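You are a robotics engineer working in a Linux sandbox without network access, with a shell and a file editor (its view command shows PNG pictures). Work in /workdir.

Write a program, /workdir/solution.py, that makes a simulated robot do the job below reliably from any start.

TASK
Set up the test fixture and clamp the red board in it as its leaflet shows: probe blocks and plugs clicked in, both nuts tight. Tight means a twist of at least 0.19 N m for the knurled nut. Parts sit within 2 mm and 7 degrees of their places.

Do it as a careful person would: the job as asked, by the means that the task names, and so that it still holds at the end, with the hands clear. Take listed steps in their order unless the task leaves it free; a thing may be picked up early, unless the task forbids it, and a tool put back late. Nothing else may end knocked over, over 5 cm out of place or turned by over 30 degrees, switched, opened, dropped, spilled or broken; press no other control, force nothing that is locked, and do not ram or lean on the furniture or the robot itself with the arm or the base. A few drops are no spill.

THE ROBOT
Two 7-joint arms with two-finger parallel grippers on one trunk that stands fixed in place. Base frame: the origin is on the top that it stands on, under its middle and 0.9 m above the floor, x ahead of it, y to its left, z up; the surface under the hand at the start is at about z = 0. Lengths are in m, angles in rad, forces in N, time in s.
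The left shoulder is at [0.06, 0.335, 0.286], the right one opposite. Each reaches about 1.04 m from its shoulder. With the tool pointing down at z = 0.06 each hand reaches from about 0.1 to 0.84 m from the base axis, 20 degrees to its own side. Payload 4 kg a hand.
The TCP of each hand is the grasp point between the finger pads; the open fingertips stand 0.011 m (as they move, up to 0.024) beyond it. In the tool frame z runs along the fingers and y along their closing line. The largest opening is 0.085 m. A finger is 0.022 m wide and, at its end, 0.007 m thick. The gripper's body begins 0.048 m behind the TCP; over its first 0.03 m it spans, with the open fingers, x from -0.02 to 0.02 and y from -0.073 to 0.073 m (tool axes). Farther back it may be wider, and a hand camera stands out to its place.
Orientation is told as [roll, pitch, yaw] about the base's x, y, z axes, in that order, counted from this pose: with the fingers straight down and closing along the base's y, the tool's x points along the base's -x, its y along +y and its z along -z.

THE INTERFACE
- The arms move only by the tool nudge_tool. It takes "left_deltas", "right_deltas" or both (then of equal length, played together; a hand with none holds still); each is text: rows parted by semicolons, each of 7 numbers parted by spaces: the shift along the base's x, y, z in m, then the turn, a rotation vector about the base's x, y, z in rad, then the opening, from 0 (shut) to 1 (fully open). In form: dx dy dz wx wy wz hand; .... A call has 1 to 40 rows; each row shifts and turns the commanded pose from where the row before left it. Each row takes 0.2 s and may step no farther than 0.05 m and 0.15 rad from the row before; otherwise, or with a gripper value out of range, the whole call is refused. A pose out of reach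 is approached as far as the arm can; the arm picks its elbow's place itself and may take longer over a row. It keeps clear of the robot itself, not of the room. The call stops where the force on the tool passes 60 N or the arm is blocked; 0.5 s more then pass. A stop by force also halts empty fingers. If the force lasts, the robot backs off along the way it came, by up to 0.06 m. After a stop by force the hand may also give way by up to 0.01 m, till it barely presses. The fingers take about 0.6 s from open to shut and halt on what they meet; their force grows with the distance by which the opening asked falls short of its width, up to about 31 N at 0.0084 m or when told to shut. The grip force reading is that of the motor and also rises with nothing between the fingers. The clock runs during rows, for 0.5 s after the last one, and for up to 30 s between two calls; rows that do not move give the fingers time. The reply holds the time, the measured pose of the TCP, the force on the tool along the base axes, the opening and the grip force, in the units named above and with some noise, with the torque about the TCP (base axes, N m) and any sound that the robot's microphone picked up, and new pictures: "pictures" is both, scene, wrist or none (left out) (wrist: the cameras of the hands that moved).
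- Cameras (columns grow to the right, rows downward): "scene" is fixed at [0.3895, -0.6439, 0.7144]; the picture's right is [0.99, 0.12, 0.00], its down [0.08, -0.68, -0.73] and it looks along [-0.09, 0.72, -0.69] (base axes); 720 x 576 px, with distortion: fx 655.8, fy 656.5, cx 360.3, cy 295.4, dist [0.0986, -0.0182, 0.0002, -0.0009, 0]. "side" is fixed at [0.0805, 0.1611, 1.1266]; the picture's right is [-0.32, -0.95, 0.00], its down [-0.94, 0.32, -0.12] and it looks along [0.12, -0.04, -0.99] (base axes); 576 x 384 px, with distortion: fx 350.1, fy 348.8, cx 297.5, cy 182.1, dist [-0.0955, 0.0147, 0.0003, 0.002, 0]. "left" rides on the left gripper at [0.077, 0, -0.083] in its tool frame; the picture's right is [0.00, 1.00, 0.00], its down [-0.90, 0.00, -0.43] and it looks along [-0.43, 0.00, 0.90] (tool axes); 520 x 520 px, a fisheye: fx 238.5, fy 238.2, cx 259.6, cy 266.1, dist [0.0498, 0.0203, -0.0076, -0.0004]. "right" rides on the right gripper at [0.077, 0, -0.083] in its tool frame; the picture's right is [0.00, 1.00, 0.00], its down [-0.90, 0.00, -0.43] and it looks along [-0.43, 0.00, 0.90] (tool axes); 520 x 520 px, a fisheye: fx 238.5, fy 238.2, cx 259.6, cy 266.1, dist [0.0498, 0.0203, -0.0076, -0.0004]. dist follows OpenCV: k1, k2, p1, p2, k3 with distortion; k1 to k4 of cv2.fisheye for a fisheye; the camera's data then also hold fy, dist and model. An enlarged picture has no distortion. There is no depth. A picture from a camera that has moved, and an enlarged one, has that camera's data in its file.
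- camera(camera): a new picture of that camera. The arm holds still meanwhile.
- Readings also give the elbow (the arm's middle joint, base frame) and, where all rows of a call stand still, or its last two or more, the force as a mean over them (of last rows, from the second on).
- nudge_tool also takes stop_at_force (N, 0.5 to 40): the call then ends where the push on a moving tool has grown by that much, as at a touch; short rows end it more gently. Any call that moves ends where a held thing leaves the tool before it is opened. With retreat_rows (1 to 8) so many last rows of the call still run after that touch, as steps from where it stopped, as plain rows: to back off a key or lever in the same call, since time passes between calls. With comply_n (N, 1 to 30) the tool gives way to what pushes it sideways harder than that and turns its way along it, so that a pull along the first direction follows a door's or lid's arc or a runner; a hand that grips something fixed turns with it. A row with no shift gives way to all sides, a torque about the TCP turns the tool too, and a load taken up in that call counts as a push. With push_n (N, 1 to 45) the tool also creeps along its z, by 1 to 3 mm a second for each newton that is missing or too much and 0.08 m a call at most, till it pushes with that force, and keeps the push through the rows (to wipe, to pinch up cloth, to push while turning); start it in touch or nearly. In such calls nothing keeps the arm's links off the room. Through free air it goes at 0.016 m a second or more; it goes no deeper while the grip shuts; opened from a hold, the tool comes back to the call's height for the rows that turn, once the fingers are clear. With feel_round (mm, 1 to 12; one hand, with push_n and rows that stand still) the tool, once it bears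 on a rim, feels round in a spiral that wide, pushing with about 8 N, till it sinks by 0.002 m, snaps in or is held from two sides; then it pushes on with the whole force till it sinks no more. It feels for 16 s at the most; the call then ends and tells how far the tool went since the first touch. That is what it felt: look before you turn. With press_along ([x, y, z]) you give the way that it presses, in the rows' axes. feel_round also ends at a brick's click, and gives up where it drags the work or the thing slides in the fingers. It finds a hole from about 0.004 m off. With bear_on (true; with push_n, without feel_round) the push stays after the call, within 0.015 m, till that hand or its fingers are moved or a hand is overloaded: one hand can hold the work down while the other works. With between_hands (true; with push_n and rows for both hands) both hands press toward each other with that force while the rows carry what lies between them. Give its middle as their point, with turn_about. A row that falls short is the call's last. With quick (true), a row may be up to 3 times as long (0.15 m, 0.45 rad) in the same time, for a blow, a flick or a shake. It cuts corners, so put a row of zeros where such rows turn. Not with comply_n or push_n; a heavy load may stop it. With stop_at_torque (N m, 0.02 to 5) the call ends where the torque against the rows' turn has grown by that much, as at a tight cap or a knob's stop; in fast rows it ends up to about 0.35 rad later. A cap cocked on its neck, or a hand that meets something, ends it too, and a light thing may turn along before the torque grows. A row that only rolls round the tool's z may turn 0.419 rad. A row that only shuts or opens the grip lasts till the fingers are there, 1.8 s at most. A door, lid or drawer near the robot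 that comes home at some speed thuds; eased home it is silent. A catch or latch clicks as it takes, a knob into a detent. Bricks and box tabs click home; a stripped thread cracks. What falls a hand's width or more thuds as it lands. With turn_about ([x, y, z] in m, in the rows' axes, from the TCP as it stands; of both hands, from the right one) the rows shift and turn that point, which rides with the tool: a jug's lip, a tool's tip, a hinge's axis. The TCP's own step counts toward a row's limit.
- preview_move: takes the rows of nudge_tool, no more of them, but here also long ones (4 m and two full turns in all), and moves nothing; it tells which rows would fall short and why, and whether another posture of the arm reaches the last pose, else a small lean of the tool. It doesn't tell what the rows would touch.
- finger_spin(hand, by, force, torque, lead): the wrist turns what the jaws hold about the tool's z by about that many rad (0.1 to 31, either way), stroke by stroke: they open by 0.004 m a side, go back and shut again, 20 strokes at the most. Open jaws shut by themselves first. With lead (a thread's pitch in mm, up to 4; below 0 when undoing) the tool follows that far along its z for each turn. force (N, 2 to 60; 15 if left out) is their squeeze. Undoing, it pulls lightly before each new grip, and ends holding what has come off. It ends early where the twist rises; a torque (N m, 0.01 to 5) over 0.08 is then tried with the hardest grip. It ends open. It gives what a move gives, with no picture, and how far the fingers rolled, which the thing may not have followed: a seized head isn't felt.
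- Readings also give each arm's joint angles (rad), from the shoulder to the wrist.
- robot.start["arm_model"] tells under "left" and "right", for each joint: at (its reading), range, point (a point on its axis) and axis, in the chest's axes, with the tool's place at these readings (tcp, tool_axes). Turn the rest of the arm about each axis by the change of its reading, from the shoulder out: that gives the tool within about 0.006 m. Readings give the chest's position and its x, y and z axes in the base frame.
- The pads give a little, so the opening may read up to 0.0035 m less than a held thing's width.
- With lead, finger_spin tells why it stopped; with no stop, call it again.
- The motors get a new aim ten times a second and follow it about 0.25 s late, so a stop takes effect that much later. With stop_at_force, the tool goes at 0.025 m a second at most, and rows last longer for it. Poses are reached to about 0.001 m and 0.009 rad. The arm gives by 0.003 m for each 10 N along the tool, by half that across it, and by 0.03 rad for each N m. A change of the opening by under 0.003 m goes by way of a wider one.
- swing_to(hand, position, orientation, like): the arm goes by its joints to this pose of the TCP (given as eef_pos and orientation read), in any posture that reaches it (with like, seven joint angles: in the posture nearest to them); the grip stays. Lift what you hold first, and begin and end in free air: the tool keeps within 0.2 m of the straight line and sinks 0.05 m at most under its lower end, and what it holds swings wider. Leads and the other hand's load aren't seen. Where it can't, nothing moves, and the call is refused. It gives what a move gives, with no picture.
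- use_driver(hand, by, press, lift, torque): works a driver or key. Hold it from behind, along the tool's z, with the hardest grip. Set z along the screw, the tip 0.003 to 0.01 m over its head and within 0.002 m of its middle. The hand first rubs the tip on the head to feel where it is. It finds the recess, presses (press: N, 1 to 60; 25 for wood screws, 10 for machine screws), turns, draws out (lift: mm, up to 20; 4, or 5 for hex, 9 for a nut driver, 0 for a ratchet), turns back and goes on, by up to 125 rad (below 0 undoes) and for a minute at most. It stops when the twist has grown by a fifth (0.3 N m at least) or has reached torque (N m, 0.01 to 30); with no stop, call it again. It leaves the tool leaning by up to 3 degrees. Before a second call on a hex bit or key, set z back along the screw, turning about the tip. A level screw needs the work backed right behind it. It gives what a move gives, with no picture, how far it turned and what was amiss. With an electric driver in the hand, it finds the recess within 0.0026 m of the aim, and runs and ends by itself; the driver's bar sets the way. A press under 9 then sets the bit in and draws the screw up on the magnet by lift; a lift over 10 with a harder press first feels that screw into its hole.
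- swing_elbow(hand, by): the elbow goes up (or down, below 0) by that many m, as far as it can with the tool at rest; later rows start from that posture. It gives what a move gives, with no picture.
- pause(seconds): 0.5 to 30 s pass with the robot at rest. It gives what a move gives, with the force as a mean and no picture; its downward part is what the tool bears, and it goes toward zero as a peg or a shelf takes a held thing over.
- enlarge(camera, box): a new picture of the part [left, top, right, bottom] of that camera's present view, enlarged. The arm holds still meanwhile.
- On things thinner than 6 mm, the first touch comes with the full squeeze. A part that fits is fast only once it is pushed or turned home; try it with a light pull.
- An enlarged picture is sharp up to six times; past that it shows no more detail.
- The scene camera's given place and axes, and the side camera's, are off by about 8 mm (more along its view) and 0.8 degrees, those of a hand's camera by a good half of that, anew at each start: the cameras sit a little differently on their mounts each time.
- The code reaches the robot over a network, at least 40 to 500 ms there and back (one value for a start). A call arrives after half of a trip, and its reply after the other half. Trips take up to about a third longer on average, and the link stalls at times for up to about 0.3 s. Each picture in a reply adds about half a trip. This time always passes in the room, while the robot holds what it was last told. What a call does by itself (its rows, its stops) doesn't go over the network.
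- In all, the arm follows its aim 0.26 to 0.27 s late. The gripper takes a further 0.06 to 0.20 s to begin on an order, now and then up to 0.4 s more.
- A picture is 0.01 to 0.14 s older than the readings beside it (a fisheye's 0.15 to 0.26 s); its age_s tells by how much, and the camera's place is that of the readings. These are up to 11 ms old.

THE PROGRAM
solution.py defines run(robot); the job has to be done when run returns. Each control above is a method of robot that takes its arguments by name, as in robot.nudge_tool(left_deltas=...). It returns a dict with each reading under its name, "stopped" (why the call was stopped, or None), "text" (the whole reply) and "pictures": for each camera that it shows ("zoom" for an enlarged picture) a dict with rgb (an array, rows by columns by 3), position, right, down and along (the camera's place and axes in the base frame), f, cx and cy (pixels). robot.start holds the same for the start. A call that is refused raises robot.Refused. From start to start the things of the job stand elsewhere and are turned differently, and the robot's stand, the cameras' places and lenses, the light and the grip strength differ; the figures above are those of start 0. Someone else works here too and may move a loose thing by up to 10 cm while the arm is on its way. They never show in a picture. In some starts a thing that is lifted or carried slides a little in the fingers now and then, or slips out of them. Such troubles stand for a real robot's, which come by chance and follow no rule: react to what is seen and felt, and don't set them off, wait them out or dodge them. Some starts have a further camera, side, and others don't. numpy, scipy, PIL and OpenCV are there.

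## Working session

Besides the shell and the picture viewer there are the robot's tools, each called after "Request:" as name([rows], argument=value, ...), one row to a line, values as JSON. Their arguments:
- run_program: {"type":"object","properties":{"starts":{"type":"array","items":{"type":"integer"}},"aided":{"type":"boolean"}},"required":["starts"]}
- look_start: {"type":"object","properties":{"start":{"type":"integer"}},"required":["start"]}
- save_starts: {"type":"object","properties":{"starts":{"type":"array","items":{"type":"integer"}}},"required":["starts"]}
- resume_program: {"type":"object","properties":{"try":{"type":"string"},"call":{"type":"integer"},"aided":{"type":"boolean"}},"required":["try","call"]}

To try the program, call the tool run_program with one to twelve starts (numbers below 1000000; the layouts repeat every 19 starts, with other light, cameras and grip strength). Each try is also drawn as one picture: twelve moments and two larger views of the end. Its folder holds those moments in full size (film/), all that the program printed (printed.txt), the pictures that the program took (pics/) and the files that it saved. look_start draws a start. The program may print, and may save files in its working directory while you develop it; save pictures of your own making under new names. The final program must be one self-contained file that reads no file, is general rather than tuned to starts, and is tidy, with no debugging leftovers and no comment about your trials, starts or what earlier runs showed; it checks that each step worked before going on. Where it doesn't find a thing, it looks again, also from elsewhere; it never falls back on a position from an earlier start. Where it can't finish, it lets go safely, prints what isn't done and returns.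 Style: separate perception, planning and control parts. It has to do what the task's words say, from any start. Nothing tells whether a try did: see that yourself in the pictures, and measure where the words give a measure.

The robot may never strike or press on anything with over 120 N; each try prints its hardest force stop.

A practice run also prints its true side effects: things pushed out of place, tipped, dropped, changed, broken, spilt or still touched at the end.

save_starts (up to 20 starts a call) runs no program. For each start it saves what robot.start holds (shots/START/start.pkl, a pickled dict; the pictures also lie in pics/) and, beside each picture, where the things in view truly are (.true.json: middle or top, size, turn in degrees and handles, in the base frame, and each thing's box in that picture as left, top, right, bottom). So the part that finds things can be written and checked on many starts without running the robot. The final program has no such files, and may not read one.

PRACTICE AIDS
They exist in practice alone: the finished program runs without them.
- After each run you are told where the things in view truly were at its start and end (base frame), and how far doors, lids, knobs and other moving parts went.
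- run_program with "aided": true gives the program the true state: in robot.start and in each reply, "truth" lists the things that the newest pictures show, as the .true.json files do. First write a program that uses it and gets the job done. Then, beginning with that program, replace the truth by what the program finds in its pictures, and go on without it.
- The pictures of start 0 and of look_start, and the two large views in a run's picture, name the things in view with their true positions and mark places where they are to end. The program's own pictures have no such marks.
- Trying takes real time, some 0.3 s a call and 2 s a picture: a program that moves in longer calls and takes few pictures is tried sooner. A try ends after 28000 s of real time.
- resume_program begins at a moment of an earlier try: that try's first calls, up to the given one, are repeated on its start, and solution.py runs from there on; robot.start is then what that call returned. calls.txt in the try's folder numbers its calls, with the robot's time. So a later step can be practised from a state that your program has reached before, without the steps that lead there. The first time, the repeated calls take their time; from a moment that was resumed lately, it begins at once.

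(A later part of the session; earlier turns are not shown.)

```bash
cd /workdir && ls && wc -l src/*.py && cat build.sh && ls dev && ls runs 2>/dev/null | tail -30
```

```text
__pycache__
bak
build.sh
dev
exp.sh
pics
runs
shots
solution.py
src
start0
tr.py
   184 src/a_base.py
   174 src/b_things.py
   241 src/c_view.py
   289 src/d_find.py
   126 src/d_search.py
   555 src/e_plan.py
   168 src/f_control.py
   394 src/g_job.py
  2131 total
#!/bin/bash
# build.sh [dev [checkpoint]]: concatenates src to solution.py; with dev, appends the development hooks
cd /workdir
cat src/*.py > solution.py
if [ "$1" = dev ]; then printf '\n\nRESUME = "%s"\nexec(open("/workdir/dev/hooks.py").read())\n' "$2" >> solution.py; fi
python3 -c "import ast;ast.parse(open('solution.py').read())"
__pycache__
a.png
all0.pkl
cal0.py
cal1.py
ckw.py
clicks.py
dims.py
dry.py
ed.py
exp_probe.py
hooks.py
hooks_now.py
hooks_truth0.py
kept.py
lib.py
plan_test.py
prep
sheet.py
show.py
srch.py
stats.py
svy.py
t1.py
t10.py
t11.py
t12.py
t13.py
t14.py
t15.py
t16.py
t17.py
t18.py
t19.py
t2.py
t20.py
t21.py
t22.py
t23.py
t24.py
t25.py
t26.py
t27.py
t28.py
t29.py
t3.py
t30.py
t31.py
t32.py
t33.py
t34.py
t4.py
t5.py
t6.py
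t7.py
t8.py
t9.py
undef.py
v1.py
xlib.py
017_start27
017_start33
017_start34
018_start27
019_start27
020_start29
020_start35
020_start39
020_start46
021_start21
021_start24
021_start48
021_start54
022_start100
022_start101
022_start102
022_start103
023_start21
023_start24
023_start48
023_start54
024_start24
025_start114
025_start117
025_start118
025_start123
025_start125
025_start126
025_start127
025_start132
```

```bash
cd /workdir && cat src/a_base.py src/b_things.py
```

```text
"""Set up the bed-of-nails test fixture and clamp the red board in it.

The file has these parts: geometry, the things of the job, perception, planning, control and the job itself.
Lengths are in metres and poses are 4 x 4 matrices in the robot's base frame, unless a comment says otherwise.
"""
import contextlib
import copy
import itertools
import re
from dataclasses import dataclass, field

import cv2
import numpy as np
from scipy.optimize import least_squares
from scipy.spatial.transform import Rotation

# ======================================================================================================================
# Geometry
# ======================================================================================================================

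MM = 0.001
X, Y, Z = np.eye(3)


def dot(a, b):
    return np.einsum("...i,...i->...", a, b)


def length_of(v):
    return np.sqrt(dot(v, v))


def unit(v):
    return v / (length_of(v)[..., None] + 1e-12)


def turn(vector):
    """The rotation matrix of a rotation vector."""
    return cv2.Rodrigues(np.asarray(vector, float))[0]


def turn_vector(rotation):
    return Rotation.from_matrix(rotation).as_rotvec()


def turn_onto(a, b):
    """The smallest rotation that takes the unit vector a to the unit vector b."""
    axis = np.cross(a, b)
    if np.linalg.norm(axis) < 1e-9:
        axis = np.cross(a, X if abs(a[0]) < 0.9 else Y)
    return turn(unit(axis) * np.arccos(np.clip(a @ b, -1, 1)))


def frame(position=(0, 0, 0), rotation=np.eye(3)):
    pose = np.eye(4)
    pose[:3, :3], pose[:3, 3] = rotation, position
    return pose


def inverse(pose):
    return frame(-pose[:3, :3].T @ pose[:3, 3], pose[:3, :3].T)


def apply(pose, points):
    return np.asarray(points) @ pose[:3, :3].T + pose[:3, 3]


def shifted(pose, step):
    return frame(pose[:3, 3] + step, pose[:3, :3])


def heading(vector):
    return np.arctan2(vector[..., 1], vector[..., 0])


def tilt(pose):
    """The angle between a pose's z axis and the vertical."""
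    return np.arccos(np.clip(pose[2, 2], -1, 1))


def levelled(pose):
    """The upright pose on the bench that is nearest to this one."""
    return frame(pose[:3, 3] * [1, 1, 0], turn(heading(pose[:3, 0]) * Z))


def gap(a, b):
    """The distance and the angle between two poses."""
    return np.linalg.norm(a[:3, 3] - b[:3, 3]), np.linalg.norm(turn_vector(a[:3, :3] @ b[:3, :3].T))


class Shape:
    """A rigid body of upright boxes and cylinders with flat marks on it, given in millimetres.

    boxes, panes, fillings: (x, y, foot, top, length, width); panes are see-through, and fillings also have no edges.
    rounds: (x, y, foot, top, radius).  circles: (x, y, z, radius).  oblongs: (x, y, z, length, width).
    pitch: the spacing of points on its edges.
    """

    def __init__(self, boxes=(), rounds=(), panes=(), fillings=(), circles=(), oblongs=(), pitch=1.5):
        self.boxes, self.panes, self.fillings = (np.reshape(b, (-1, 6)) * MM for b in (boxes, panes, fillings))
        self.rounds = np.reshape(rounds, (-1, 5)) * MM
        self.pitch = pitch * MM
        pieces, hull = [], [self._corners(x, y, top, length, width) for x, y, _, top, length, width in self.fillings]
        for x, y, foot, top, length, width in [*self.boxes, *self.panes]:
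            low, high = self._corners(x, y, foot, length, width), self._corners(x, y, top, length, width)
            pieces += self._loop(low) + self._loop(high) + [self._line(a, b) for a, b in zip(low, high)]
            hull += [low, high]
        for x, y, foot, top, radius in self.rounds:
            rims = [self._circle(x, y, z, radius) for z in (foot, top)]
            pieces += rims
            hull += [points for points, _ in rims]
        pieces += [self._circle(*c) for c in np.reshape(circles, (-1, 4)) * MM]
        for oblong in np.reshape(oblongs, (-1, 5)) * MM:
            pieces += self._loop(self._corners(*oblong))
        self.points, self.tangents = (np.vstack(a) for a in zip(*pieces))
        self.hull = np.vstack(hull)
        self.middle = (self.hull.min(0) + self.hull.max(0)) / 2
        self.reach = np.linalg.norm(self.hull - self.middle, axis=1).max()

    @staticmethod
    def _corners(x, y, z, length, width):
        return np.array([[x + a * length / 2, y + b * width / 2, z] for a, b in ((-1, -1), (1, -1), (1, 1), (-1, 1))])

    def _line(self, a, b):
        n = min(max(round(length_of(b - a) / self.pitch), 1), 24)
        return a + (np.arange(0.5, n) / n)[:, None] * (b - a), np.ones((n, 1)) * unit(b - a)

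    def _loop(self, corners):
        return [self._line(a, b) for a, b in zip(corners, np.roll(corners, -1, 0))]

    def _circle(self, x, y, z, radius):
        angles = np.linspace(0, 2 * np.pi, max(12, round(2 * np.pi * radius / self.pitch)), endpoint=False)
        out = np.c_[np.cos(angles), np.sin(angles), 0 * angles]
        return [x, y, z] + radius * out, np.cross(Z, out)

    def edges(self, eye):
        """Points and tangents of the edges and outlines that are in view from the eye (all in the shape's frame)."""
        pieces = [(self.points, self.tangents)]
        for x, y, foot, top, radius in self.rounds:
            to_eye = eye - [x, y, 0]
            spread = np.arccos(min(1, radius / (np.hypot(*to_eye[:2]) + 1e-9)))
            for angle in heading(to_eye) + np.array([-spread, spread]):
                side = np.array([x + radius * np.cos(angle), y + radius * np.sin(angle), 0])
                pieces.append(self._line(side + foot * Z, side + top * Z))
        points, tangents = (np.vstack(a) for a in zip(*pieces))
        keep = ~self.hides(points, eye) & (np.abs(dot(tangents, unit(eye - points))) < 0.93)
        return points[keep], tangents[keep]

    def hides(self, points, eye, margin=-0.1 * MM):
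        """Which points have the shape, grown by the margin, between themselves and the eye."""
        hidden, start = np.zeros(len(points), bool), np.ascontiguousarray(points.T)
        way = eye[:, None] - start + 1e-12
        for x, y, foot, top, length, width in self.boxes:
            low = (np.array([[x - length / 2], [y - width / 2], [foot]]) - margin - start) / way
            high = (np.array([[x + length / 2], [y + width / 2], [top]]) + margin - start) / way
            hidden |= np.minimum(low, high).max(0, initial=0) < np.maximum(low, high).min(0, initial=1)
        for x, y, foot, top, radius in self.rounds:
            low, high = (foot - margin - start[2]) / way[2], (top + margin - start[2]) / way[2]
            first, last = np.maximum(np.minimum(low, high), 0), np.minimum(np.maximum(low, high), 1)
            u, v = start[0] - x, start[1] - y
            nearest = np.minimum(np.maximum(-(u * way[0] + v * way[1]) / (way[0] ** 2 + way[1] ** 2), first), last)
            hidden |= (first < last) & (np.hypot(u + nearest * way[0], v + nearest * way[1]) < radius + margin)
        return hidden

    def distance(self, points):
        """The signed distance of points (in the shape's frame) from its surface."""
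        x, y, z = np.moveaxis(points, -1, 0)
        excesses = [(abs(x - b[0]) - b[4] / 2, abs(y - b[1]) - b[5] / 2, np.maximum(b[2] - z, z - b[3]))
                    for b in [*self.boxes, *self.panes, *self.fillings]]
        excesses += [(np.hypot(x - r[0], y - r[1]) - r[4], np.maximum(r[2] - z, z - r[3])) for r in self.rounds]
        nearest = np.full(x.shape, np.inf)
        for excess in map(np.array, excesses):
            nearest = np.minimum(nearest, np.sqrt((excess.clip(0) ** 2).sum(0)) + excess.max(0).clip(None, 0))
        return nearest

    def resting(self, rotation, x, y, level=0.0):
        """The pose with this rotation in which the middle is over (x, y) and the lowest point is at the level."""
        middle = rotation @ self.middle
        return frame([x - middle[0], y - middle[1], level - (self.hull @ rotation[2]).min()], rotation)


def distance_from(solids, points):
    """The distance of the points from the nearest of the solids, which are (shape, pose) pairs."""
    return np.min([shape.distance(apply(inverse(pose), points)) for shape, pose in solids], axis=0)


# ======================================================================================================================
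# The things of the job and the leaflet's steps (sizes in millimetres)
# ======================================================================================================================

SIDES = (-1, 1)
LEDGE, DECK, STUD_TOP, TRAY = 26, 36, 95, 13

BENCH = Shape(boxes=[(0, 0, -500, 0, 5000, 5000)], pitch=5000)

# The fixture's frame lies on the bench under its middle: x runs to the leaflet's right, y away from the sockets.
FIXTURE = Shape(
    boxes=[(0, 0, 0, 24, 219.5, 169.5), (0, 18, 24, DECK, 214, 116)]
    + [(34 * a, -66.3, 24, 33.4, 33, 13.5) for a in SIDES],
    fillings=[(0, 0, 24, LEDGE, 216, 166)],
    rounds=[(92 * a, 18, DECK, STUD_TOP - 1.5, 3) for a in SIDES],
    circles=[(56 * a, 18 + 32 * b, DECK, r) for a in SIDES for b in SIDES for r in (3, 6.05)],
    oblongs=[(24 * a, 18 + 19 * b, DECK, 24.5, 10.5) for a in SIDES for b in SIDES], pitch=2.5)

# Colours as (hue in degrees, its tolerance, least and most saturation, least and most brightness), the bench being white.
COLOURS = {"deck": (44, 10, 0.25, 0.5, 0.55, 1.3), "ledge": (212, 15, 0.17, 0.42, 0.25, 0.8),
           "red": (0, 12, 0.25, 1, 0.2, 3), "orange": (22, 9, 0.42, 1, 0.3, 3), "yellow": (44, 12, 0.47, 1, 0.25, 3),
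           "blue": (224, 15, 0.38, 1, 0.25, 3), "purple": (265, 20, 0.25, 1, 0.2, 3), "black": (0, 180, 0, 0.3, 0, 0.3),
           "dark": (0, 180, 0, 0.25, 0, 0.5), "pane": (205, 15, 0.04, 0.16, 0.7, 1.2),
           "pale": (0, 180, 0, 0.18, 0.5, 3), "steel": (220, 80, 0.01, 0.18, 0.3, 3), "white": (45, 80, 0.005, 0.18, 0.4, 3)}

# The leaflet's frame lies in the middle of its lower edge, with y running up the sheet.
LEAFLET = Shape(boxes=[(0, 150, -2, 0, 421, 300)], pitch=8,
                oblongs=[(0, 137.5, 0, 402, 263), (0, 138, 0, 402, 88), (0, 181.5, 0, 202, 175)])
LEAFLET_STAND = Shape(boxes=[(0, 150, -250, 0, 430, 300)], pitch=100)
BIN = Shape(panes=[(0, 0, 0, 102, 160, 204)], pitch=8)
SPOOL = Shape(rounds=[(0, 0, 0, 48, 30)], circles=[(0, 0, z, 30.2) for z in (3, 45)], pitch=4)
LARGE_TRAY, SMALL_TRAY = (Shape(boxes=[(0, 0, 0, TRAY, *size)], pitch=6) for size in ((209, 149), (88, 199)))

# What stands round the work: about where it is sought (m ahead of the robot and left of the fixture), its stance and
# how far from there it may be.
FURNISHINGS = [(LEAFLET, (0.56, 0, 0), turn(-Z * np.pi / 2) @ turn(X * np.pi / 3), 0.2),
               (BIN, (0.38, -0.58, 0), np.eye(3), 0.15), *[(SPOOL, (0.18, -0.56, 0), np.eye(3), 0.15)] * 2,
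               (LARGE_TRAY, (0.33, 0.24, 0), np.eye(3), 0.17), (SMALL_TRAY, (0.25, -0.27, 0), np.eye(3), 0.17)]

ON_SIDE = (turn(X * np.pi / 2), turn(Y * np.pi / 2))
ON_HEAD = turn(X * np.pi)


@dataclass(frozen=True, eq=False)
class Kind:
    """A kind of part.  Its frame lies under its middle when it stands as it does in the fixture.

    hold: (foot, top, length, width) of the piece that the fingers take.  floor: how far down they may reach on it.
    yaws: in how many ways it fits its place.  rests: the other ways in which it can lie on the bench.
    entry: its way down from the first touch to its seat.  push: the force that seats it, in N.
    fair: the share of its edges that a close picture has to bear out for a pose to be relied on.
    clicks: it has a catch.  thread: the last part of its way down, for which it has to be screwed.
    """
    shape: Shape
    hold: tuple
    floor: float
    yaws: int
    rests: tuple
    entry: float
    push: float
    fair: float
    clicks: bool = False
    thread: float = 0

    @property
    def round(self):
        return self.yaws > 2

    @property
    def large(self):
        return self.shape.reach > 0.05

    @property
    def core(self):
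        """The middle of the hold."""
        return Z * (self.hold[0] + self.hold[1]) / 2 * MM

    def level(self, pose):
        """The height of the part's lowest point."""
        return apply(pose, self.shape.hull)[:, 2].min()

    def reversed(self, pose):
        """The pose in which the part looks much the same, but lies the other way round."""
        return pose @ frame(self.core, turn(np.pi * (Z if self.large else X))) @ frame(-self.core)


STEM, COLLAR, TIP = (0, 0, 0, 9.3, 2.8), (0, 0, 9.3, 24.6, 5.95), (0, 0, 24.6, 29.5, 1.9)
PIN_TIP = Shape(rounds=[TIP], pitch=0.5)
BLOCK = Kind(Shape(boxes=[(0, 0, 0, 7.6, 24, 10), (0, 0, 7.6, 18.9, 29.7, 15.8)], fillings=[(0, 0, 18.9, 23.2, 22, 8.5)]),
             hold=(7.6, 18.9, 29.7, 15.8), floor=9.5, yaws=2, rests=(*ON_SIDE, ON_HEAD),
             entry=7.6, push=25, fair=0.58, clicks=True)
PIN = Kind(Shape(rounds=[STEM, COLLAR, TIP], pitch=1),
           hold=(9.3, 24.6, 12, 12), floor=10.8, yaws=24, rests=ON_SIDE[:1], entry=9, push=10, fair=0.53)
POST = Kind(Shape(rounds=[STEM, COLLAR], pitch=1),
            hold=(9.3, 24.6, 12, 12), floor=10.8, yaws=24, rests=(ON_SIDE[0], ON_HEAD), entry=9, push=10, fair=0.5)
BOARD = Kind(Shape(boxes=[(0, 0, 0, 1.6, 128, 80), (0, 0, 1.6, 14.2, 26.4, 20.5), (-8, -32.5, 1.6, 9.5, 44, 6.8)],
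                   circles=[(56 * a, 32 * a, 1.6, r) for a in SIDES for r in (2.24, 4.2)],
                   oblongs=[(-37.7, 4, 3, 11, 11), (36, 4, 3, 11, 11)], pitch=2),
             hold=(1.6, 14.2, 26.4, 20.5), floor=4, yaws=1, rests=(), entry=6.4, push=8, fair=0.47)
SLEEVE = Kind(Shape(rounds=[(0, 0, 0, 39.8, 8.9)], circles=[(0, 0, z, 3.45) for z in (0, 39.8)]),
              hold=(14, 39.8, 17.8, 17.8), floor=16, yaws=24, rests=ON_SIDE[:1], entry=STUD_TOP - DECK, push=8, fair=0.58)
PLATE = Kind(Shape(boxes=[(0, 0, 30, 51.7, 48.8, 16.3)], panes=[(0, 0, 22, 30, 214, 84)],
                   rounds=[(40 * a, 22 * b, 0, 22, 4) for a in SIDES for b in SIDES],
                   circles=[(92 * a, 0, z, 3.6) for a in SIDES for z in (22, 30)], pitch=2),
             hold=(30, 51.7, 48.8, 16.3), floor=33, yaws=2, rests=(), entry=19, push=8, fair=0.38)
NUT = Kind(Shape(rounds=[(0, 0, 0, 4.5, 6.5), (0, 0, 4.5, 15.2, 12.6)], circles=[(0, 0, z, 3.3) for z in (0, 15)]),
           hold=(4.5, 15, 26, 26), floor=4.5, yaws=24, rests=(ON_SIDE[0], ON_HEAD),
           entry=11, push=8, fair=0.56, thread=4.8)
PLUG = Kind(Shape(boxes=[(0, 0, 0, 8.4, 27, 8), (0, 0, 8.4, 30.7, 34.2, 14)]),
            hold=(8.4, 30.7, 34, 14.5), floor=14, yaws=2, rests=(*ON_SIDE, ON_HEAD),
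            entry=5.4, push=25, fair=0.45, clicks=True)


@dataclass(eq=False)
class Part:
    """A part and its seat in the fixture's frame.

    pose: where it lies, in the base frame, or None while it is held or lost.  place: where it was last known to be.
    vague: it lies on something else, so askew or so hard to make out that its pose is in doubt.
    fast: it was felt to go home, to click or to be tight.  seated: it was then also seen in its seat.
    """
    name: str
    kind: Kind
    colour: str
    seat: tuple
    pose: np.ndarray = None
    place: np.ndarray = None
    vague: bool = False
    fast: bool = False
    seated: bool = False
    goes: int = 0
    searches: int = 0
    failed_grips: list = field(default_factory=list)

    @property
    def sort(self):
        return self.kind, self.colour

    @property
    def home(self):
        return frame(np.array(self.seat) * MM)

    @property
    def standard(self):
        """The score asked of a fit of this part.  It is lowered with each go, as the light may be poor."""
        return max(0.27, self.kind.fair - 0.015 * self.goes)

    def misfit(self, pose):
        """How far a pose in the fixture's frame is beside the seat and above it, and by what angle it is off."""
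        off, sector = apply(pose, self.kind.core) - apply(self.home, self.kind.core), 2 * np.pi / self.kind.yaws
        yaw = 0 if self.kind.round else (heading(pose[:3, 0]) + sector / 2) % sector - sector / 2
        return length_of(off[:2]), off[2], max(tilt(pose), abs(yaw))


def leaflet_steps():
    """The parts in the leaflet's order."""
    return [Part("red probe block", BLOCK, "red", (-24, 37, 28.4)),
            Part("yellow probe block", BLOCK, "yellow", (24, 37, 28.4)),
            Part("blue probe block", BLOCK, "blue", (-24, -1, 28.4)),
            Part("orange probe block", BLOCK, "orange", (24, -1, 28.4)),
            Part("front locating pin", PIN, "steel", (-56, -14, 27)),
            Part("back locating pin", PIN, "steel", (56, 50, 27)),
            Part("back support post", POST, "white", (-56, 50, 27)),
            Part("front support post", POST, "white", (56, -14, 27)),
            Part("red board", BOARD, "red", (0, 18, 52.1)),
            Part("left stop sleeve", SLEEVE, "black", (-92, 18, DECK)),
            Part("right stop sleeve", SLEEVE, "black", (92, 18, DECK)),
            Part("pressure plate", PLATE, "dark", (0, 18, 54)),
            Part("left knurled nut", NUT, "yellow", (-92, 18, 84)),
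            Part("right knurled nut", NUT, "yellow", (92, 18, 84)),
            Part("purple plug", PLUG, "purple", (-34, -66.3, 28)),
            Part("white plug", PLUG, "white", (34, -66.3, 28))]
```

```bash
cd /workdir && cat src/c_view.py src/d_search.py
```

```text
# ======================================================================================================================
# Perception: pictures, and fitting shapes to their edges
# ======================================================================================================================

def bench_white(rgb):
    """The colour of the bench, which is the largest bright thing in a wide picture."""
    pixels = rgb[::3, ::3].reshape(-1, 3).astype(np.float32)
    brightness = pixels.sum(1)
    low, high = np.percentile(brightness, [75, 92])
    return np.median(pixels[(brightness >= low) & (brightness <= high)], axis=0)


class View:
    """A picture with its camera.

    mount corrects the camera's given pose, cover lists the (shape, pose) pairs that may stand in front of things,
    white is the colour in which this camera shows the bench, and filled marks the pixels that hold something.
    """

    def __init__(self, picture, mount=np.eye(4), cover=(), white=None, filled=None):
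        left, _, right = np.linalg.svd(np.array([picture[k] for k in ("right", "down", "along")]).T)
        self.given = frame(picture["position"], left @ right)
        self.pose = self.given @ mount
        self.focal = np.array([picture["f"], picture.get("fy", picture["f"])])
        self.centre = np.array([picture["cx"], picture["cy"]])
        self.fisheye = np.array(picture["dist"], float) if picture.get("model") == "fisheye" else None
        self.rgb = picture["rgb"]
        self.cover = list(cover)
        self.white = bench_white(self.rgb) if white is None else white
        self.filled = np.ones(self.rgb.shape[:2], np.uint8) if filled is None else filled.astype(np.uint8)
        if self.fisheye is not None:
            self.filled = cv2.circle(0 * self.filled, self.centre.astype(int), int(0.55 * len(self.rgb)), 1, -1)
        self._tensors = {}

    @property
    def eye(self):
        return self.pose[:3, 3]

    def project(self, points):
        local = (points - self.eye) @ self.pose[:3, :3]
        if self.fisheye is None:
            return local[..., :2] / np.maximum(local[..., 2:], 1e-3) * self.focal + self.centre
        off = length_of(local[..., :2])[..., None] + 1e-12
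        angle = np.arctan2(off, local[..., 2:])
        bent = angle * np.polyval([*self.fisheye[::-1], 1], np.minimum(angle, 1.5) ** 2)
        return local[..., :2] / off * bent * self.focal + self.centre

    def rays(self, pixels):
        flat = (np.asarray(pixels, float) - self.centre) / self.focal
        if self.fisheye is None:
            return unit(np.concatenate([flat, np.ones_like(flat[..., :1])], -1)) @ self.pose[:3, :3].T
        angles = np.linspace(0, 1.5, 300)
        angle = np.interp(np.linalg.norm(flat, axis=-1, keepdims=True),
                          angles * np.polyval([*self.fisheye[::-1], 1], angles ** 2), angles)
        return np.concatenate([unit(flat) * np.sin(angle), np.cos(angle)], -1) @ self.pose[:3, :3].T

    def on_level(self, pixels, level):
        rays = self.rays(pixels)
        return self.eye + rays * ((level - self.eye[2]) / np.minimum(rays[..., 2:], -1e-3))

    def pixel_size(self, point):
        return np.linalg.norm(point - self.eye) / self.focal[0]

    def shows(self, points, margin=0.5 * MM):
        """Which points are inside the picture and not covered."""
        pixels = self.project(points)
        inside = (pixels > 3) & (pixels < np.array(self.rgb.shape[1::-1]) - 4)
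        shown = inside[..., 0] & inside[..., 1]
        shown[shown] = self.filled[tuple(pixels[shown].astype(int).T[::-1])] > 0
        for shape, pose in self.cover:
            back = inverse(pose)
            shown[shown] = ~shape.hides(apply(back, points[shown]), apply(back, self.eye), margin)
        return shown

    def behind(self, shape, pose):
        """This view with one more thing that may stand in front."""
        view = copy.copy(self)
        view.cover = self.cover + [(shape, pose)]
        return view

    def around(self, point, radius):
        """The part of this view that shows a ball, with no more cover than may hide some of it."""
        ball = point + radius * np.array(list(itertools.product(np.linspace(-1, 1, 5), repeat=3)))
        pixels, size = self.project(ball), np.array(self.rgb.shape[1::-1])
        low = np.clip(pixels.min(0), 0, size - 16).astype(int)
        high = np.clip(pixels.max(0), low + 16, size).astype(int)
        part, window = copy.copy(self), np.s_[low[1]:high[1], low[0]:high[0]]
        part.rgb, part.filled, part.centre, part._tensors = self.rgb[window], self.filled[window], self.centre - low, {}
        part.cover = [(shape, pose) for shape, pose in self.cover
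                      if shape.hides(apply(inverse(pose), ball), apply(inverse(pose), self.eye), radius / 4).any()]
        return part

    def sample(self, image, pixels):
        flat = pixels.reshape(-1, pixels.shape[-2], 2).astype(np.float32, copy=False)
        values = cv2.remap(image, flat, None, cv2.INTER_LINEAR, borderMode=cv2.BORDER_REPLICATE)
        return values.reshape(*pixels.shape[:-1], *image.shape[2:])

    def colours(self, points):
        """Hue, saturation and brightness at the points, with the bench as white."""
        rgb = self.sample(cv2.blur(self.rgb, (3, 3)), self.project(points)) / self.white
        return cv2.cvtColor(rgb.reshape(-1, 1, 3).astype(np.float32), cv2.COLOR_RGB2HSV).reshape(rgb.shape)

    def tensor(self, blur):
        """Products of the colour gradients (xx, xy, yy) at this blur, and the contrast that counts as an edge."""
        if blur not in self._tensors:
            image = cv2.GaussianBlur(np.log(self.rgb.astype(np.float32) + 25), (0, 0), blur)
            gx, gy = (cv2.Sobel(image, -1, *order, scale=blur / 8) for order in ((1, 0), (0, 1)))
            products = np.dstack([dot(gx, gx), dot(gx, gy), dot(gy, gy)]) / 3
            noise = np.sqrt(np.percentile(products[::4, ::4, 0] + products[::4, ::4, 2], 30))
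            self._tensors[blur] = products, max(0.008, 2.8 * noise)
        return self._tensors[blur]

    def contrast(self, pixels, normals, blur):
        """The contrast across the normals at the pixels, in units of what counts as an edge."""
        products, threshold = self.tensor(blur)
        xx, xy, yy = np.moveaxis(self.sample(products, pixels), -1, 0)
        u, v = np.moveaxis(normals.astype(np.float32), -1, 0)
        across = np.maximum(xx * u * u + 2 * xy * u * v + yy * v * v, 0)
        return np.maximum(np.sqrt(across) - np.sqrt(np.maximum(xx + yy - across, 0)), 0) / threshold


class Outline:
    """The points of a shape's edges that a view shows, with the picture's edges that lie beside them."""

    def __init__(self, view, shape, pose):
        points, tangents = shape.edges(apply(inverse(pose), view.eye))
        shown = view.shows(apply(pose, points))
        self.view, self.points = view, points[shown]
        self.pixels = view.project(apply(pose, self.points))
        along = unit(view.project(apply(pose, self.points + 1e-4 * tangents[shown])) - self.pixels)
        self.normals = along[:, ::-1] * [1, -1]

    def probe(self, reach):
        """Finds the picture's edges within reach (in pixels) of each point: their offsets and their weights."""
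        blur = 1.0 if reach < 14 else 2.0
        steps = np.arange(-np.ceil(reach / blur) - 1, np.ceil(reach / blur) + 2) * blur
        profile = self.view.contrast(self.pixels[:, None] + steps[:, None] * self.normals[:, None],
                                     self.normals[:, None], blur)
        before, here, after = profile[:, :-2], profile[:, 1:-1], profile[:, 2:]
        summits = 0.5 * (after - before) / np.maximum(2 * here - before - after, 1e-6)
        self.offsets = steps[1:-1] + blur * summits.clip(-1, 1)
        self.weights = np.where((here > before) & (here >= after), here ** 2 / (1 + here ** 2), 0)
        self.strengths = self.weights * (1 + 0.3 * np.log1p(here))

    def moved(self, pose):
        return dot(self.view.project(apply(pose, self.points)) - self.pixels, self.normals)

    def pull(self, pose, spread):
        """For each point, how far the picture's edges pull it along its normal, and how firmly."""
        misses = self.offsets - self.moved(pose)[:, None]
        shares = self.strengths * np.exp(-0.5 * (misses / spread) ** 2)
        total = shares.sum(1)
        return (shares * misses).sum(1) / (total + 1e-9), total / (total + 0.2)

    def support(self, spread):
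        return (self.weights * np.exp(-0.5 * (self.offsets / spread) ** 2)).max(1)


@dataclass
class Fit:
    """A fitted pose, the share of the shape's edges that the pictures bear out, and how many points were in view."""
    pose: np.ndarray
    score: float = 0.0
    count: int = 0

    def outdoes(self, other):
        """Whether this fit explains clearly more of the pictures than the other one."""
        bar = max(self.score, other.score) / 2
        return self.count * (self.score - bar) - other.count * (other.score - bar) > 0.03 * max(self.count, other.count)


def outlines(views, shape, pose):
    return [o for o in (Outline(view, shape, pose) for view in views) if len(o.points) >= 8]


def nudged(shape, pose, step):
    """The pose shifted by step[:3] and turned about the shape's middle by step[3:]."""
    middle, rotation = apply(pose, shape.middle), turn(step[3:])
    return frame(middle + step[:3] + rotation @ (pose[:3, 3] - middle), rotation @ pose[:3, :3])


def rate(views, shape, pose):
    supports = [np.zeros(0)]
    for outline in outlines(views, shape, pose):
        spread = max(0.9, 0.3 * MM / outline.view.pixel_size(apply(pose, shape.middle)))
        outline.probe(min(13.0, 3 * spread))
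        supports.append(outline.support(spread))
    supports = np.concatenate(supports)
    return Fit(pose, supports.sum() / (len(supports) + 5), len(supports))


def refine(views, shape, pose, freedom, reach=2 * MM, axes=np.eye(3)):
    """Fits the shape to the edges in the views, starting within reach of the pose.

    freedom gives the likely size of its shifts along, and of its turns about, the three axes.
    """
    basis = np.kron(np.eye(2), axes) * freedom
    step, start = np.zeros(6), pose
    for size in (reach / 2, reach / 5, 0.15 * MM):
        found = outlines(views, shape, pose)
        spreads, slopes = [], []
        trials = [nudged(shape, start, basis @ (step + 0.01 * e)) for e in np.eye(6)]
        for outline in found:
            spreads.append(max(0.8, size / outline.view.pixel_size(apply(pose, shape.middle))))
            outline.probe(3 * spreads[-1])
            slopes.append(np.array([outline.moved(trial) / 0.01 for trial in trials]).T)
        for _ in range(4):
            normal, right = np.eye(6), -step
            for outline, spread, slope in zip(found, spreads, slopes):
                pull, firmness = outline.pull(pose, spread)
                weighted = slope.T * firmness * min(1, 40 / len(pull)) / spread ** 2
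                normal, right = normal + weighted @ slope, right + weighted @ pull
            step = step + np.linalg.solve(normal, right)
            pose = nudged(shape, start, basis @ step)
    return rate(views, shape, pose)


def slide(views, shape, pose, steps, grain):
    """Scores the pose shifted by each of the steps, which are about grain apart."""
    total, count = np.zeros(len(steps)), 5
    for outline in outlines(views, shape, pose):
        middle = apply(pose, shape.middle)
        every = max(1, len(outline.points) // 50)
        blur = min((1.0, 2.0, 4.0), key=lambda b: abs(b - 0.5 * grain / outline.view.pixel_size(middle)))
        if grain > 5 * MM:
            pixels = outline.view.project(apply(pose, outline.points[::every]) + steps[:, None])
        else:
            moves = outline.view.project(middle + steps) - outline.view.project(middle)
            pixels = outline.pixels[::every].astype(np.float32) + moves[:, None].astype(np.float32)
        contrast = outline.view.contrast(pixels, outline.normals[::every], blur)
        contrast *= outline.view.sample(outline.view.filled, pixels)
        total += (contrast ** 2 / (2 + contrast ** 2)).sum(1)
        count += contrast.shape[1]
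    return total / count


def grid(reach, grain, first=X, second=Y):
    line = np.arange(-round(reach / grain), round(reach / grain) + 1) * grain
    return np.array([a * first + b * second for a in line for b in line if np.hypot(a, b) <= reach + grain / 2])


# ======================================================================================================================
# Perception: searching the bench
# ======================================================================================================================

def find_furnishings(views, middle, fixture):
    """The things that stand round the fixture, as (shape, pose) pairs."""
    found = [(FIXTURE, fixture)]
    for shape, place, stance, reach in FURNISHINGS:
        start, steps = frame(apply(middle, place), stance), grid(reach, 0.006)
        steps = steps[distance_from(found, apply(start, shape.middle) + steps) > 0.4 * np.ptp(shape.hull, axis=0)[:2].min()]
        start = sought(views, shape, start, steps, 0.006, np.arange(-9, 10) * 0.05 if shape is not SPOOL else [0])
        fit = refine(views, shape, start, np.array([0.01, 0.01, 0.001, 0.002, 0.01, 0.05]), 0.01)
        if fit.score > LIKELY:
            found.append((shape, fit.pose))
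    return found[1:] + [(LEAFLET_STAND, pose) for shape, pose in found if shape is LEAFLET]


# The order of the search: large and plainly coloured things first, so that their details are not taken for parts.
FAMILIES = [[(BOARD, "red")], [(PLATE, "dark")], [(PLUG, "purple")], [(BLOCK, "red")], [(BLOCK, "blue")],
            [(BLOCK, "orange")], [(BLOCK, "yellow"), (NUT, "yellow")], [(SLEEVE, "black")],
            [(PIN, "steel"), (POST, "white")], [(PLUG, "white")]]
PALE = FAMILIES[-2] + FAMILIES[-1]


def patchiness(mask, blur):
    """How much each place of the mask is the middle of a patch of this size, rather than of a line or a wide field."""
    smooth = cv2.GaussianBlur(mask, (0, 0), blur)
    xx, xy, yy = (cv2.Sobel(smooth, -1, *order, scale=-blur ** 2 / 4) for order in ((2, 0), (1, 1), (0, 2)))
    return (xx + yy - np.hypot(xx - yy, 2 * xy)).clip(0)


@dataclass
class Sighting:
    belief: float
    sort: tuple
    pose: np.ndarray


class Search:
    """Overhead views of a chart, searched for parts among the known things.  At the doubts none was found before."""

    LEVELS = np.array([6, 12, 18, 24, 30, 37, 44, 52, 62, 75, 90]) * MM

    def __init__(self, views, chart, known, doubts):
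        self.views, self.chart = views, Chart(chart.low, chart.high, 3 * chart.pitch)
        self.known, self.doubts = list(known), doubts
        self.layers, points, rough = [], self.chart.points(), self.chart.points()[::3, ::3]
        for view in views:
            view.cover += [(shape, pose) for shape, pose in known if shape is LEAFLET_STAND]
            weight = np.clip((0.72 - np.linalg.norm(rough - view.eye, axis=-1)) / 0.25, 0, 1) * view.shows(rough, 2 * MM)
            weight = cv2.erode(cv2.resize(weight.astype(np.float32), self.chart.shape[::-1]), np.ones((5, 5)))
            grey = cv2.GaussianBlur(np.log(view.rgb.mean(2, dtype=np.float32) + 25), (0, 0), 1.2)
            sharp = np.clip((np.abs(cv2.Laplacian(grey, -1)) - 0.003) / 0.005, 0, 1)
            hsv = view.colours(points)
            bench = cv2.blur(matches(hsv, "pale").astype(np.float32), (21, 21))
            self.layers.append((view.eye, hsv, cv2.blur(sharp, (3, 3))[::3, ::3].copy(), bench, weight))
            view.cover += known

    def seeds(self, colour, size):
        """The (vote, point) pairs, best first, at which the views agree on a patch of this colour and about this radius.

        Pale things are told from the pale bench by their sharp edges, and the plate's dark handle by the pane round it.
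        """
        window = np.ones([2 * int(size / self.chart.pitch) + 1] * 2)
        totals = np.zeros((len(self.LEVELS), *self.chart.shape, 2), np.float32)
        for eye, hsv, sharp, bench, weight in self.layers:
            mask = matches(hsv, colour).astype(np.float32)
            if colour == "pale":
                mask = np.maximum(sharp * cv2.erode(mask, np.ones((3, 3))), mask * (bench < 0.4))
            else:
                mask = cv2.morphologyEx(mask, cv2.MORPH_CLOSE, window[:len(window) // 2, :len(window) // 2])
            patches = patchiness(mask * (weight > 0), 0.75 * size / self.chart.pitch)
            ground = cv2.blur(matches(hsv, "pane").astype(np.float32), (31, 31)) if colour == "dark" else bench
            layer = np.dstack([patches * (0.3 + 0.7 * ground) * weight, weight])
            for total, level in zip(totals, self.LEVELS):
                total += self.chart.raised(layer, eye, level)
        votes = totals[..., 0] / (totals[..., 1] + 0.5) * (1 - 5 * self.LEVELS[:, None, None])
        best, levels = votes.max(0), self.LEVELS[votes.argmax(0)]
        peaks = zip(*np.nonzero((best >= cv2.dilate(best, window)) & (best > 0.012)))
        return [(best[cell], self.chart.places(cell, levels[cell])) for cell in sorted(peaks, key=lambda cell: -best[cell])]

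    def nearest(self, point, radius):
        """The views that show the point best, cut down to its surroundings."""
        views = [view for view in self.views if view.shows(point + 8 * MM * Z + grid(0.01, 0.01)).mean() > 0.6]
        return [view.around(point, radius) for view in sorted(views, key=lambda view: np.linalg.norm(view.eye - point))[:4]]

    def credit(self, fit, kind):
        """How far a fit is believed: less if it is mostly hidden, not upright, sunk in, afloat, or in doubt."""
        core, hull = apply(fit.pose, kind.core), apply(fit.pose, kind.shape.hull)
        support = min(hull[:, 2].min(), distance_from(self.known, hull).min())
        flaws = (0.04 * (tilt(fit.pose) > 0.1) + 0.08 * (support < -3.5 * MM) + 0.2 * (support > 6 * MM)
                 + 0.1 * sum(length_of(core - doubt) < 0.012 for doubt in self.doubts))
        return (fit.score * min(1, fit.count / len(kind.shape.points)) - flaws) * (distance_from(self.known, core) > 1 * MM)

    def is_free(self, seed):
        """Whether a part can be at the seed: not in a known thing, nor over a spool, whose label looks like a part."""
        return all(distance_from([(shape, pose)], seed * [1, 1, shape is not SPOOL]) > 4 * MM
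                   for shape, pose in self.known if shape not in (LARGE_TRAY, SMALL_TRAY))

    def sight(self, family, count):
        """Sightings of a family of look-alikes at the best seeds, until so many are found."""
        kind, colour = family[0]
        size = {BOARD: 0.04, PLATE: 0.018, PLUG: 0.015, BLOCK: 0.012}.get(kind, 0.009)
        seeds = self.seeds("pale" if family[0] in PALE else colour, size)
        likely, sure, least_vote = 0, 0, 0
        for vote, seed in itertools.islice(((vote, seed) for vote, seed in seeds if self.is_free(seed)), 7 + 3 * count):
            if sure >= count or likely >= count and vote < 0.5 * least_vote:
                break
            views = self.nearest(seed, 0.025 + kind.shape.reach)
            fit, sort = max(((recognise(views, *sort, seed), sort) for sort in family), key=lambda pair: pair[0].score)
            belief = self.credit(fit, sort[0])
            if belief > LIKELY:
                yield Sighting(belief, sort, fit.pose)
                likely, sure, least_vote = likely + 1, sure + (belief > SURE), vote
                self.known += [(sort[0].shape, fit.pose)] * int(belief > (LIKELY + SURE) / 2)

    def find(self, wanted):
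        """Sightings of the wanted parts, best first."""
        sightings = []
        for family in FAMILIES:
            sorts = [part.sort for part in wanted if part.sort in family]
            if sorts:
                sightings += self.sight([sort for sort in family if sort in sorts], len(sorts))
        return sorted(sightings, key=lambda sighting: -sighting.belief)
```

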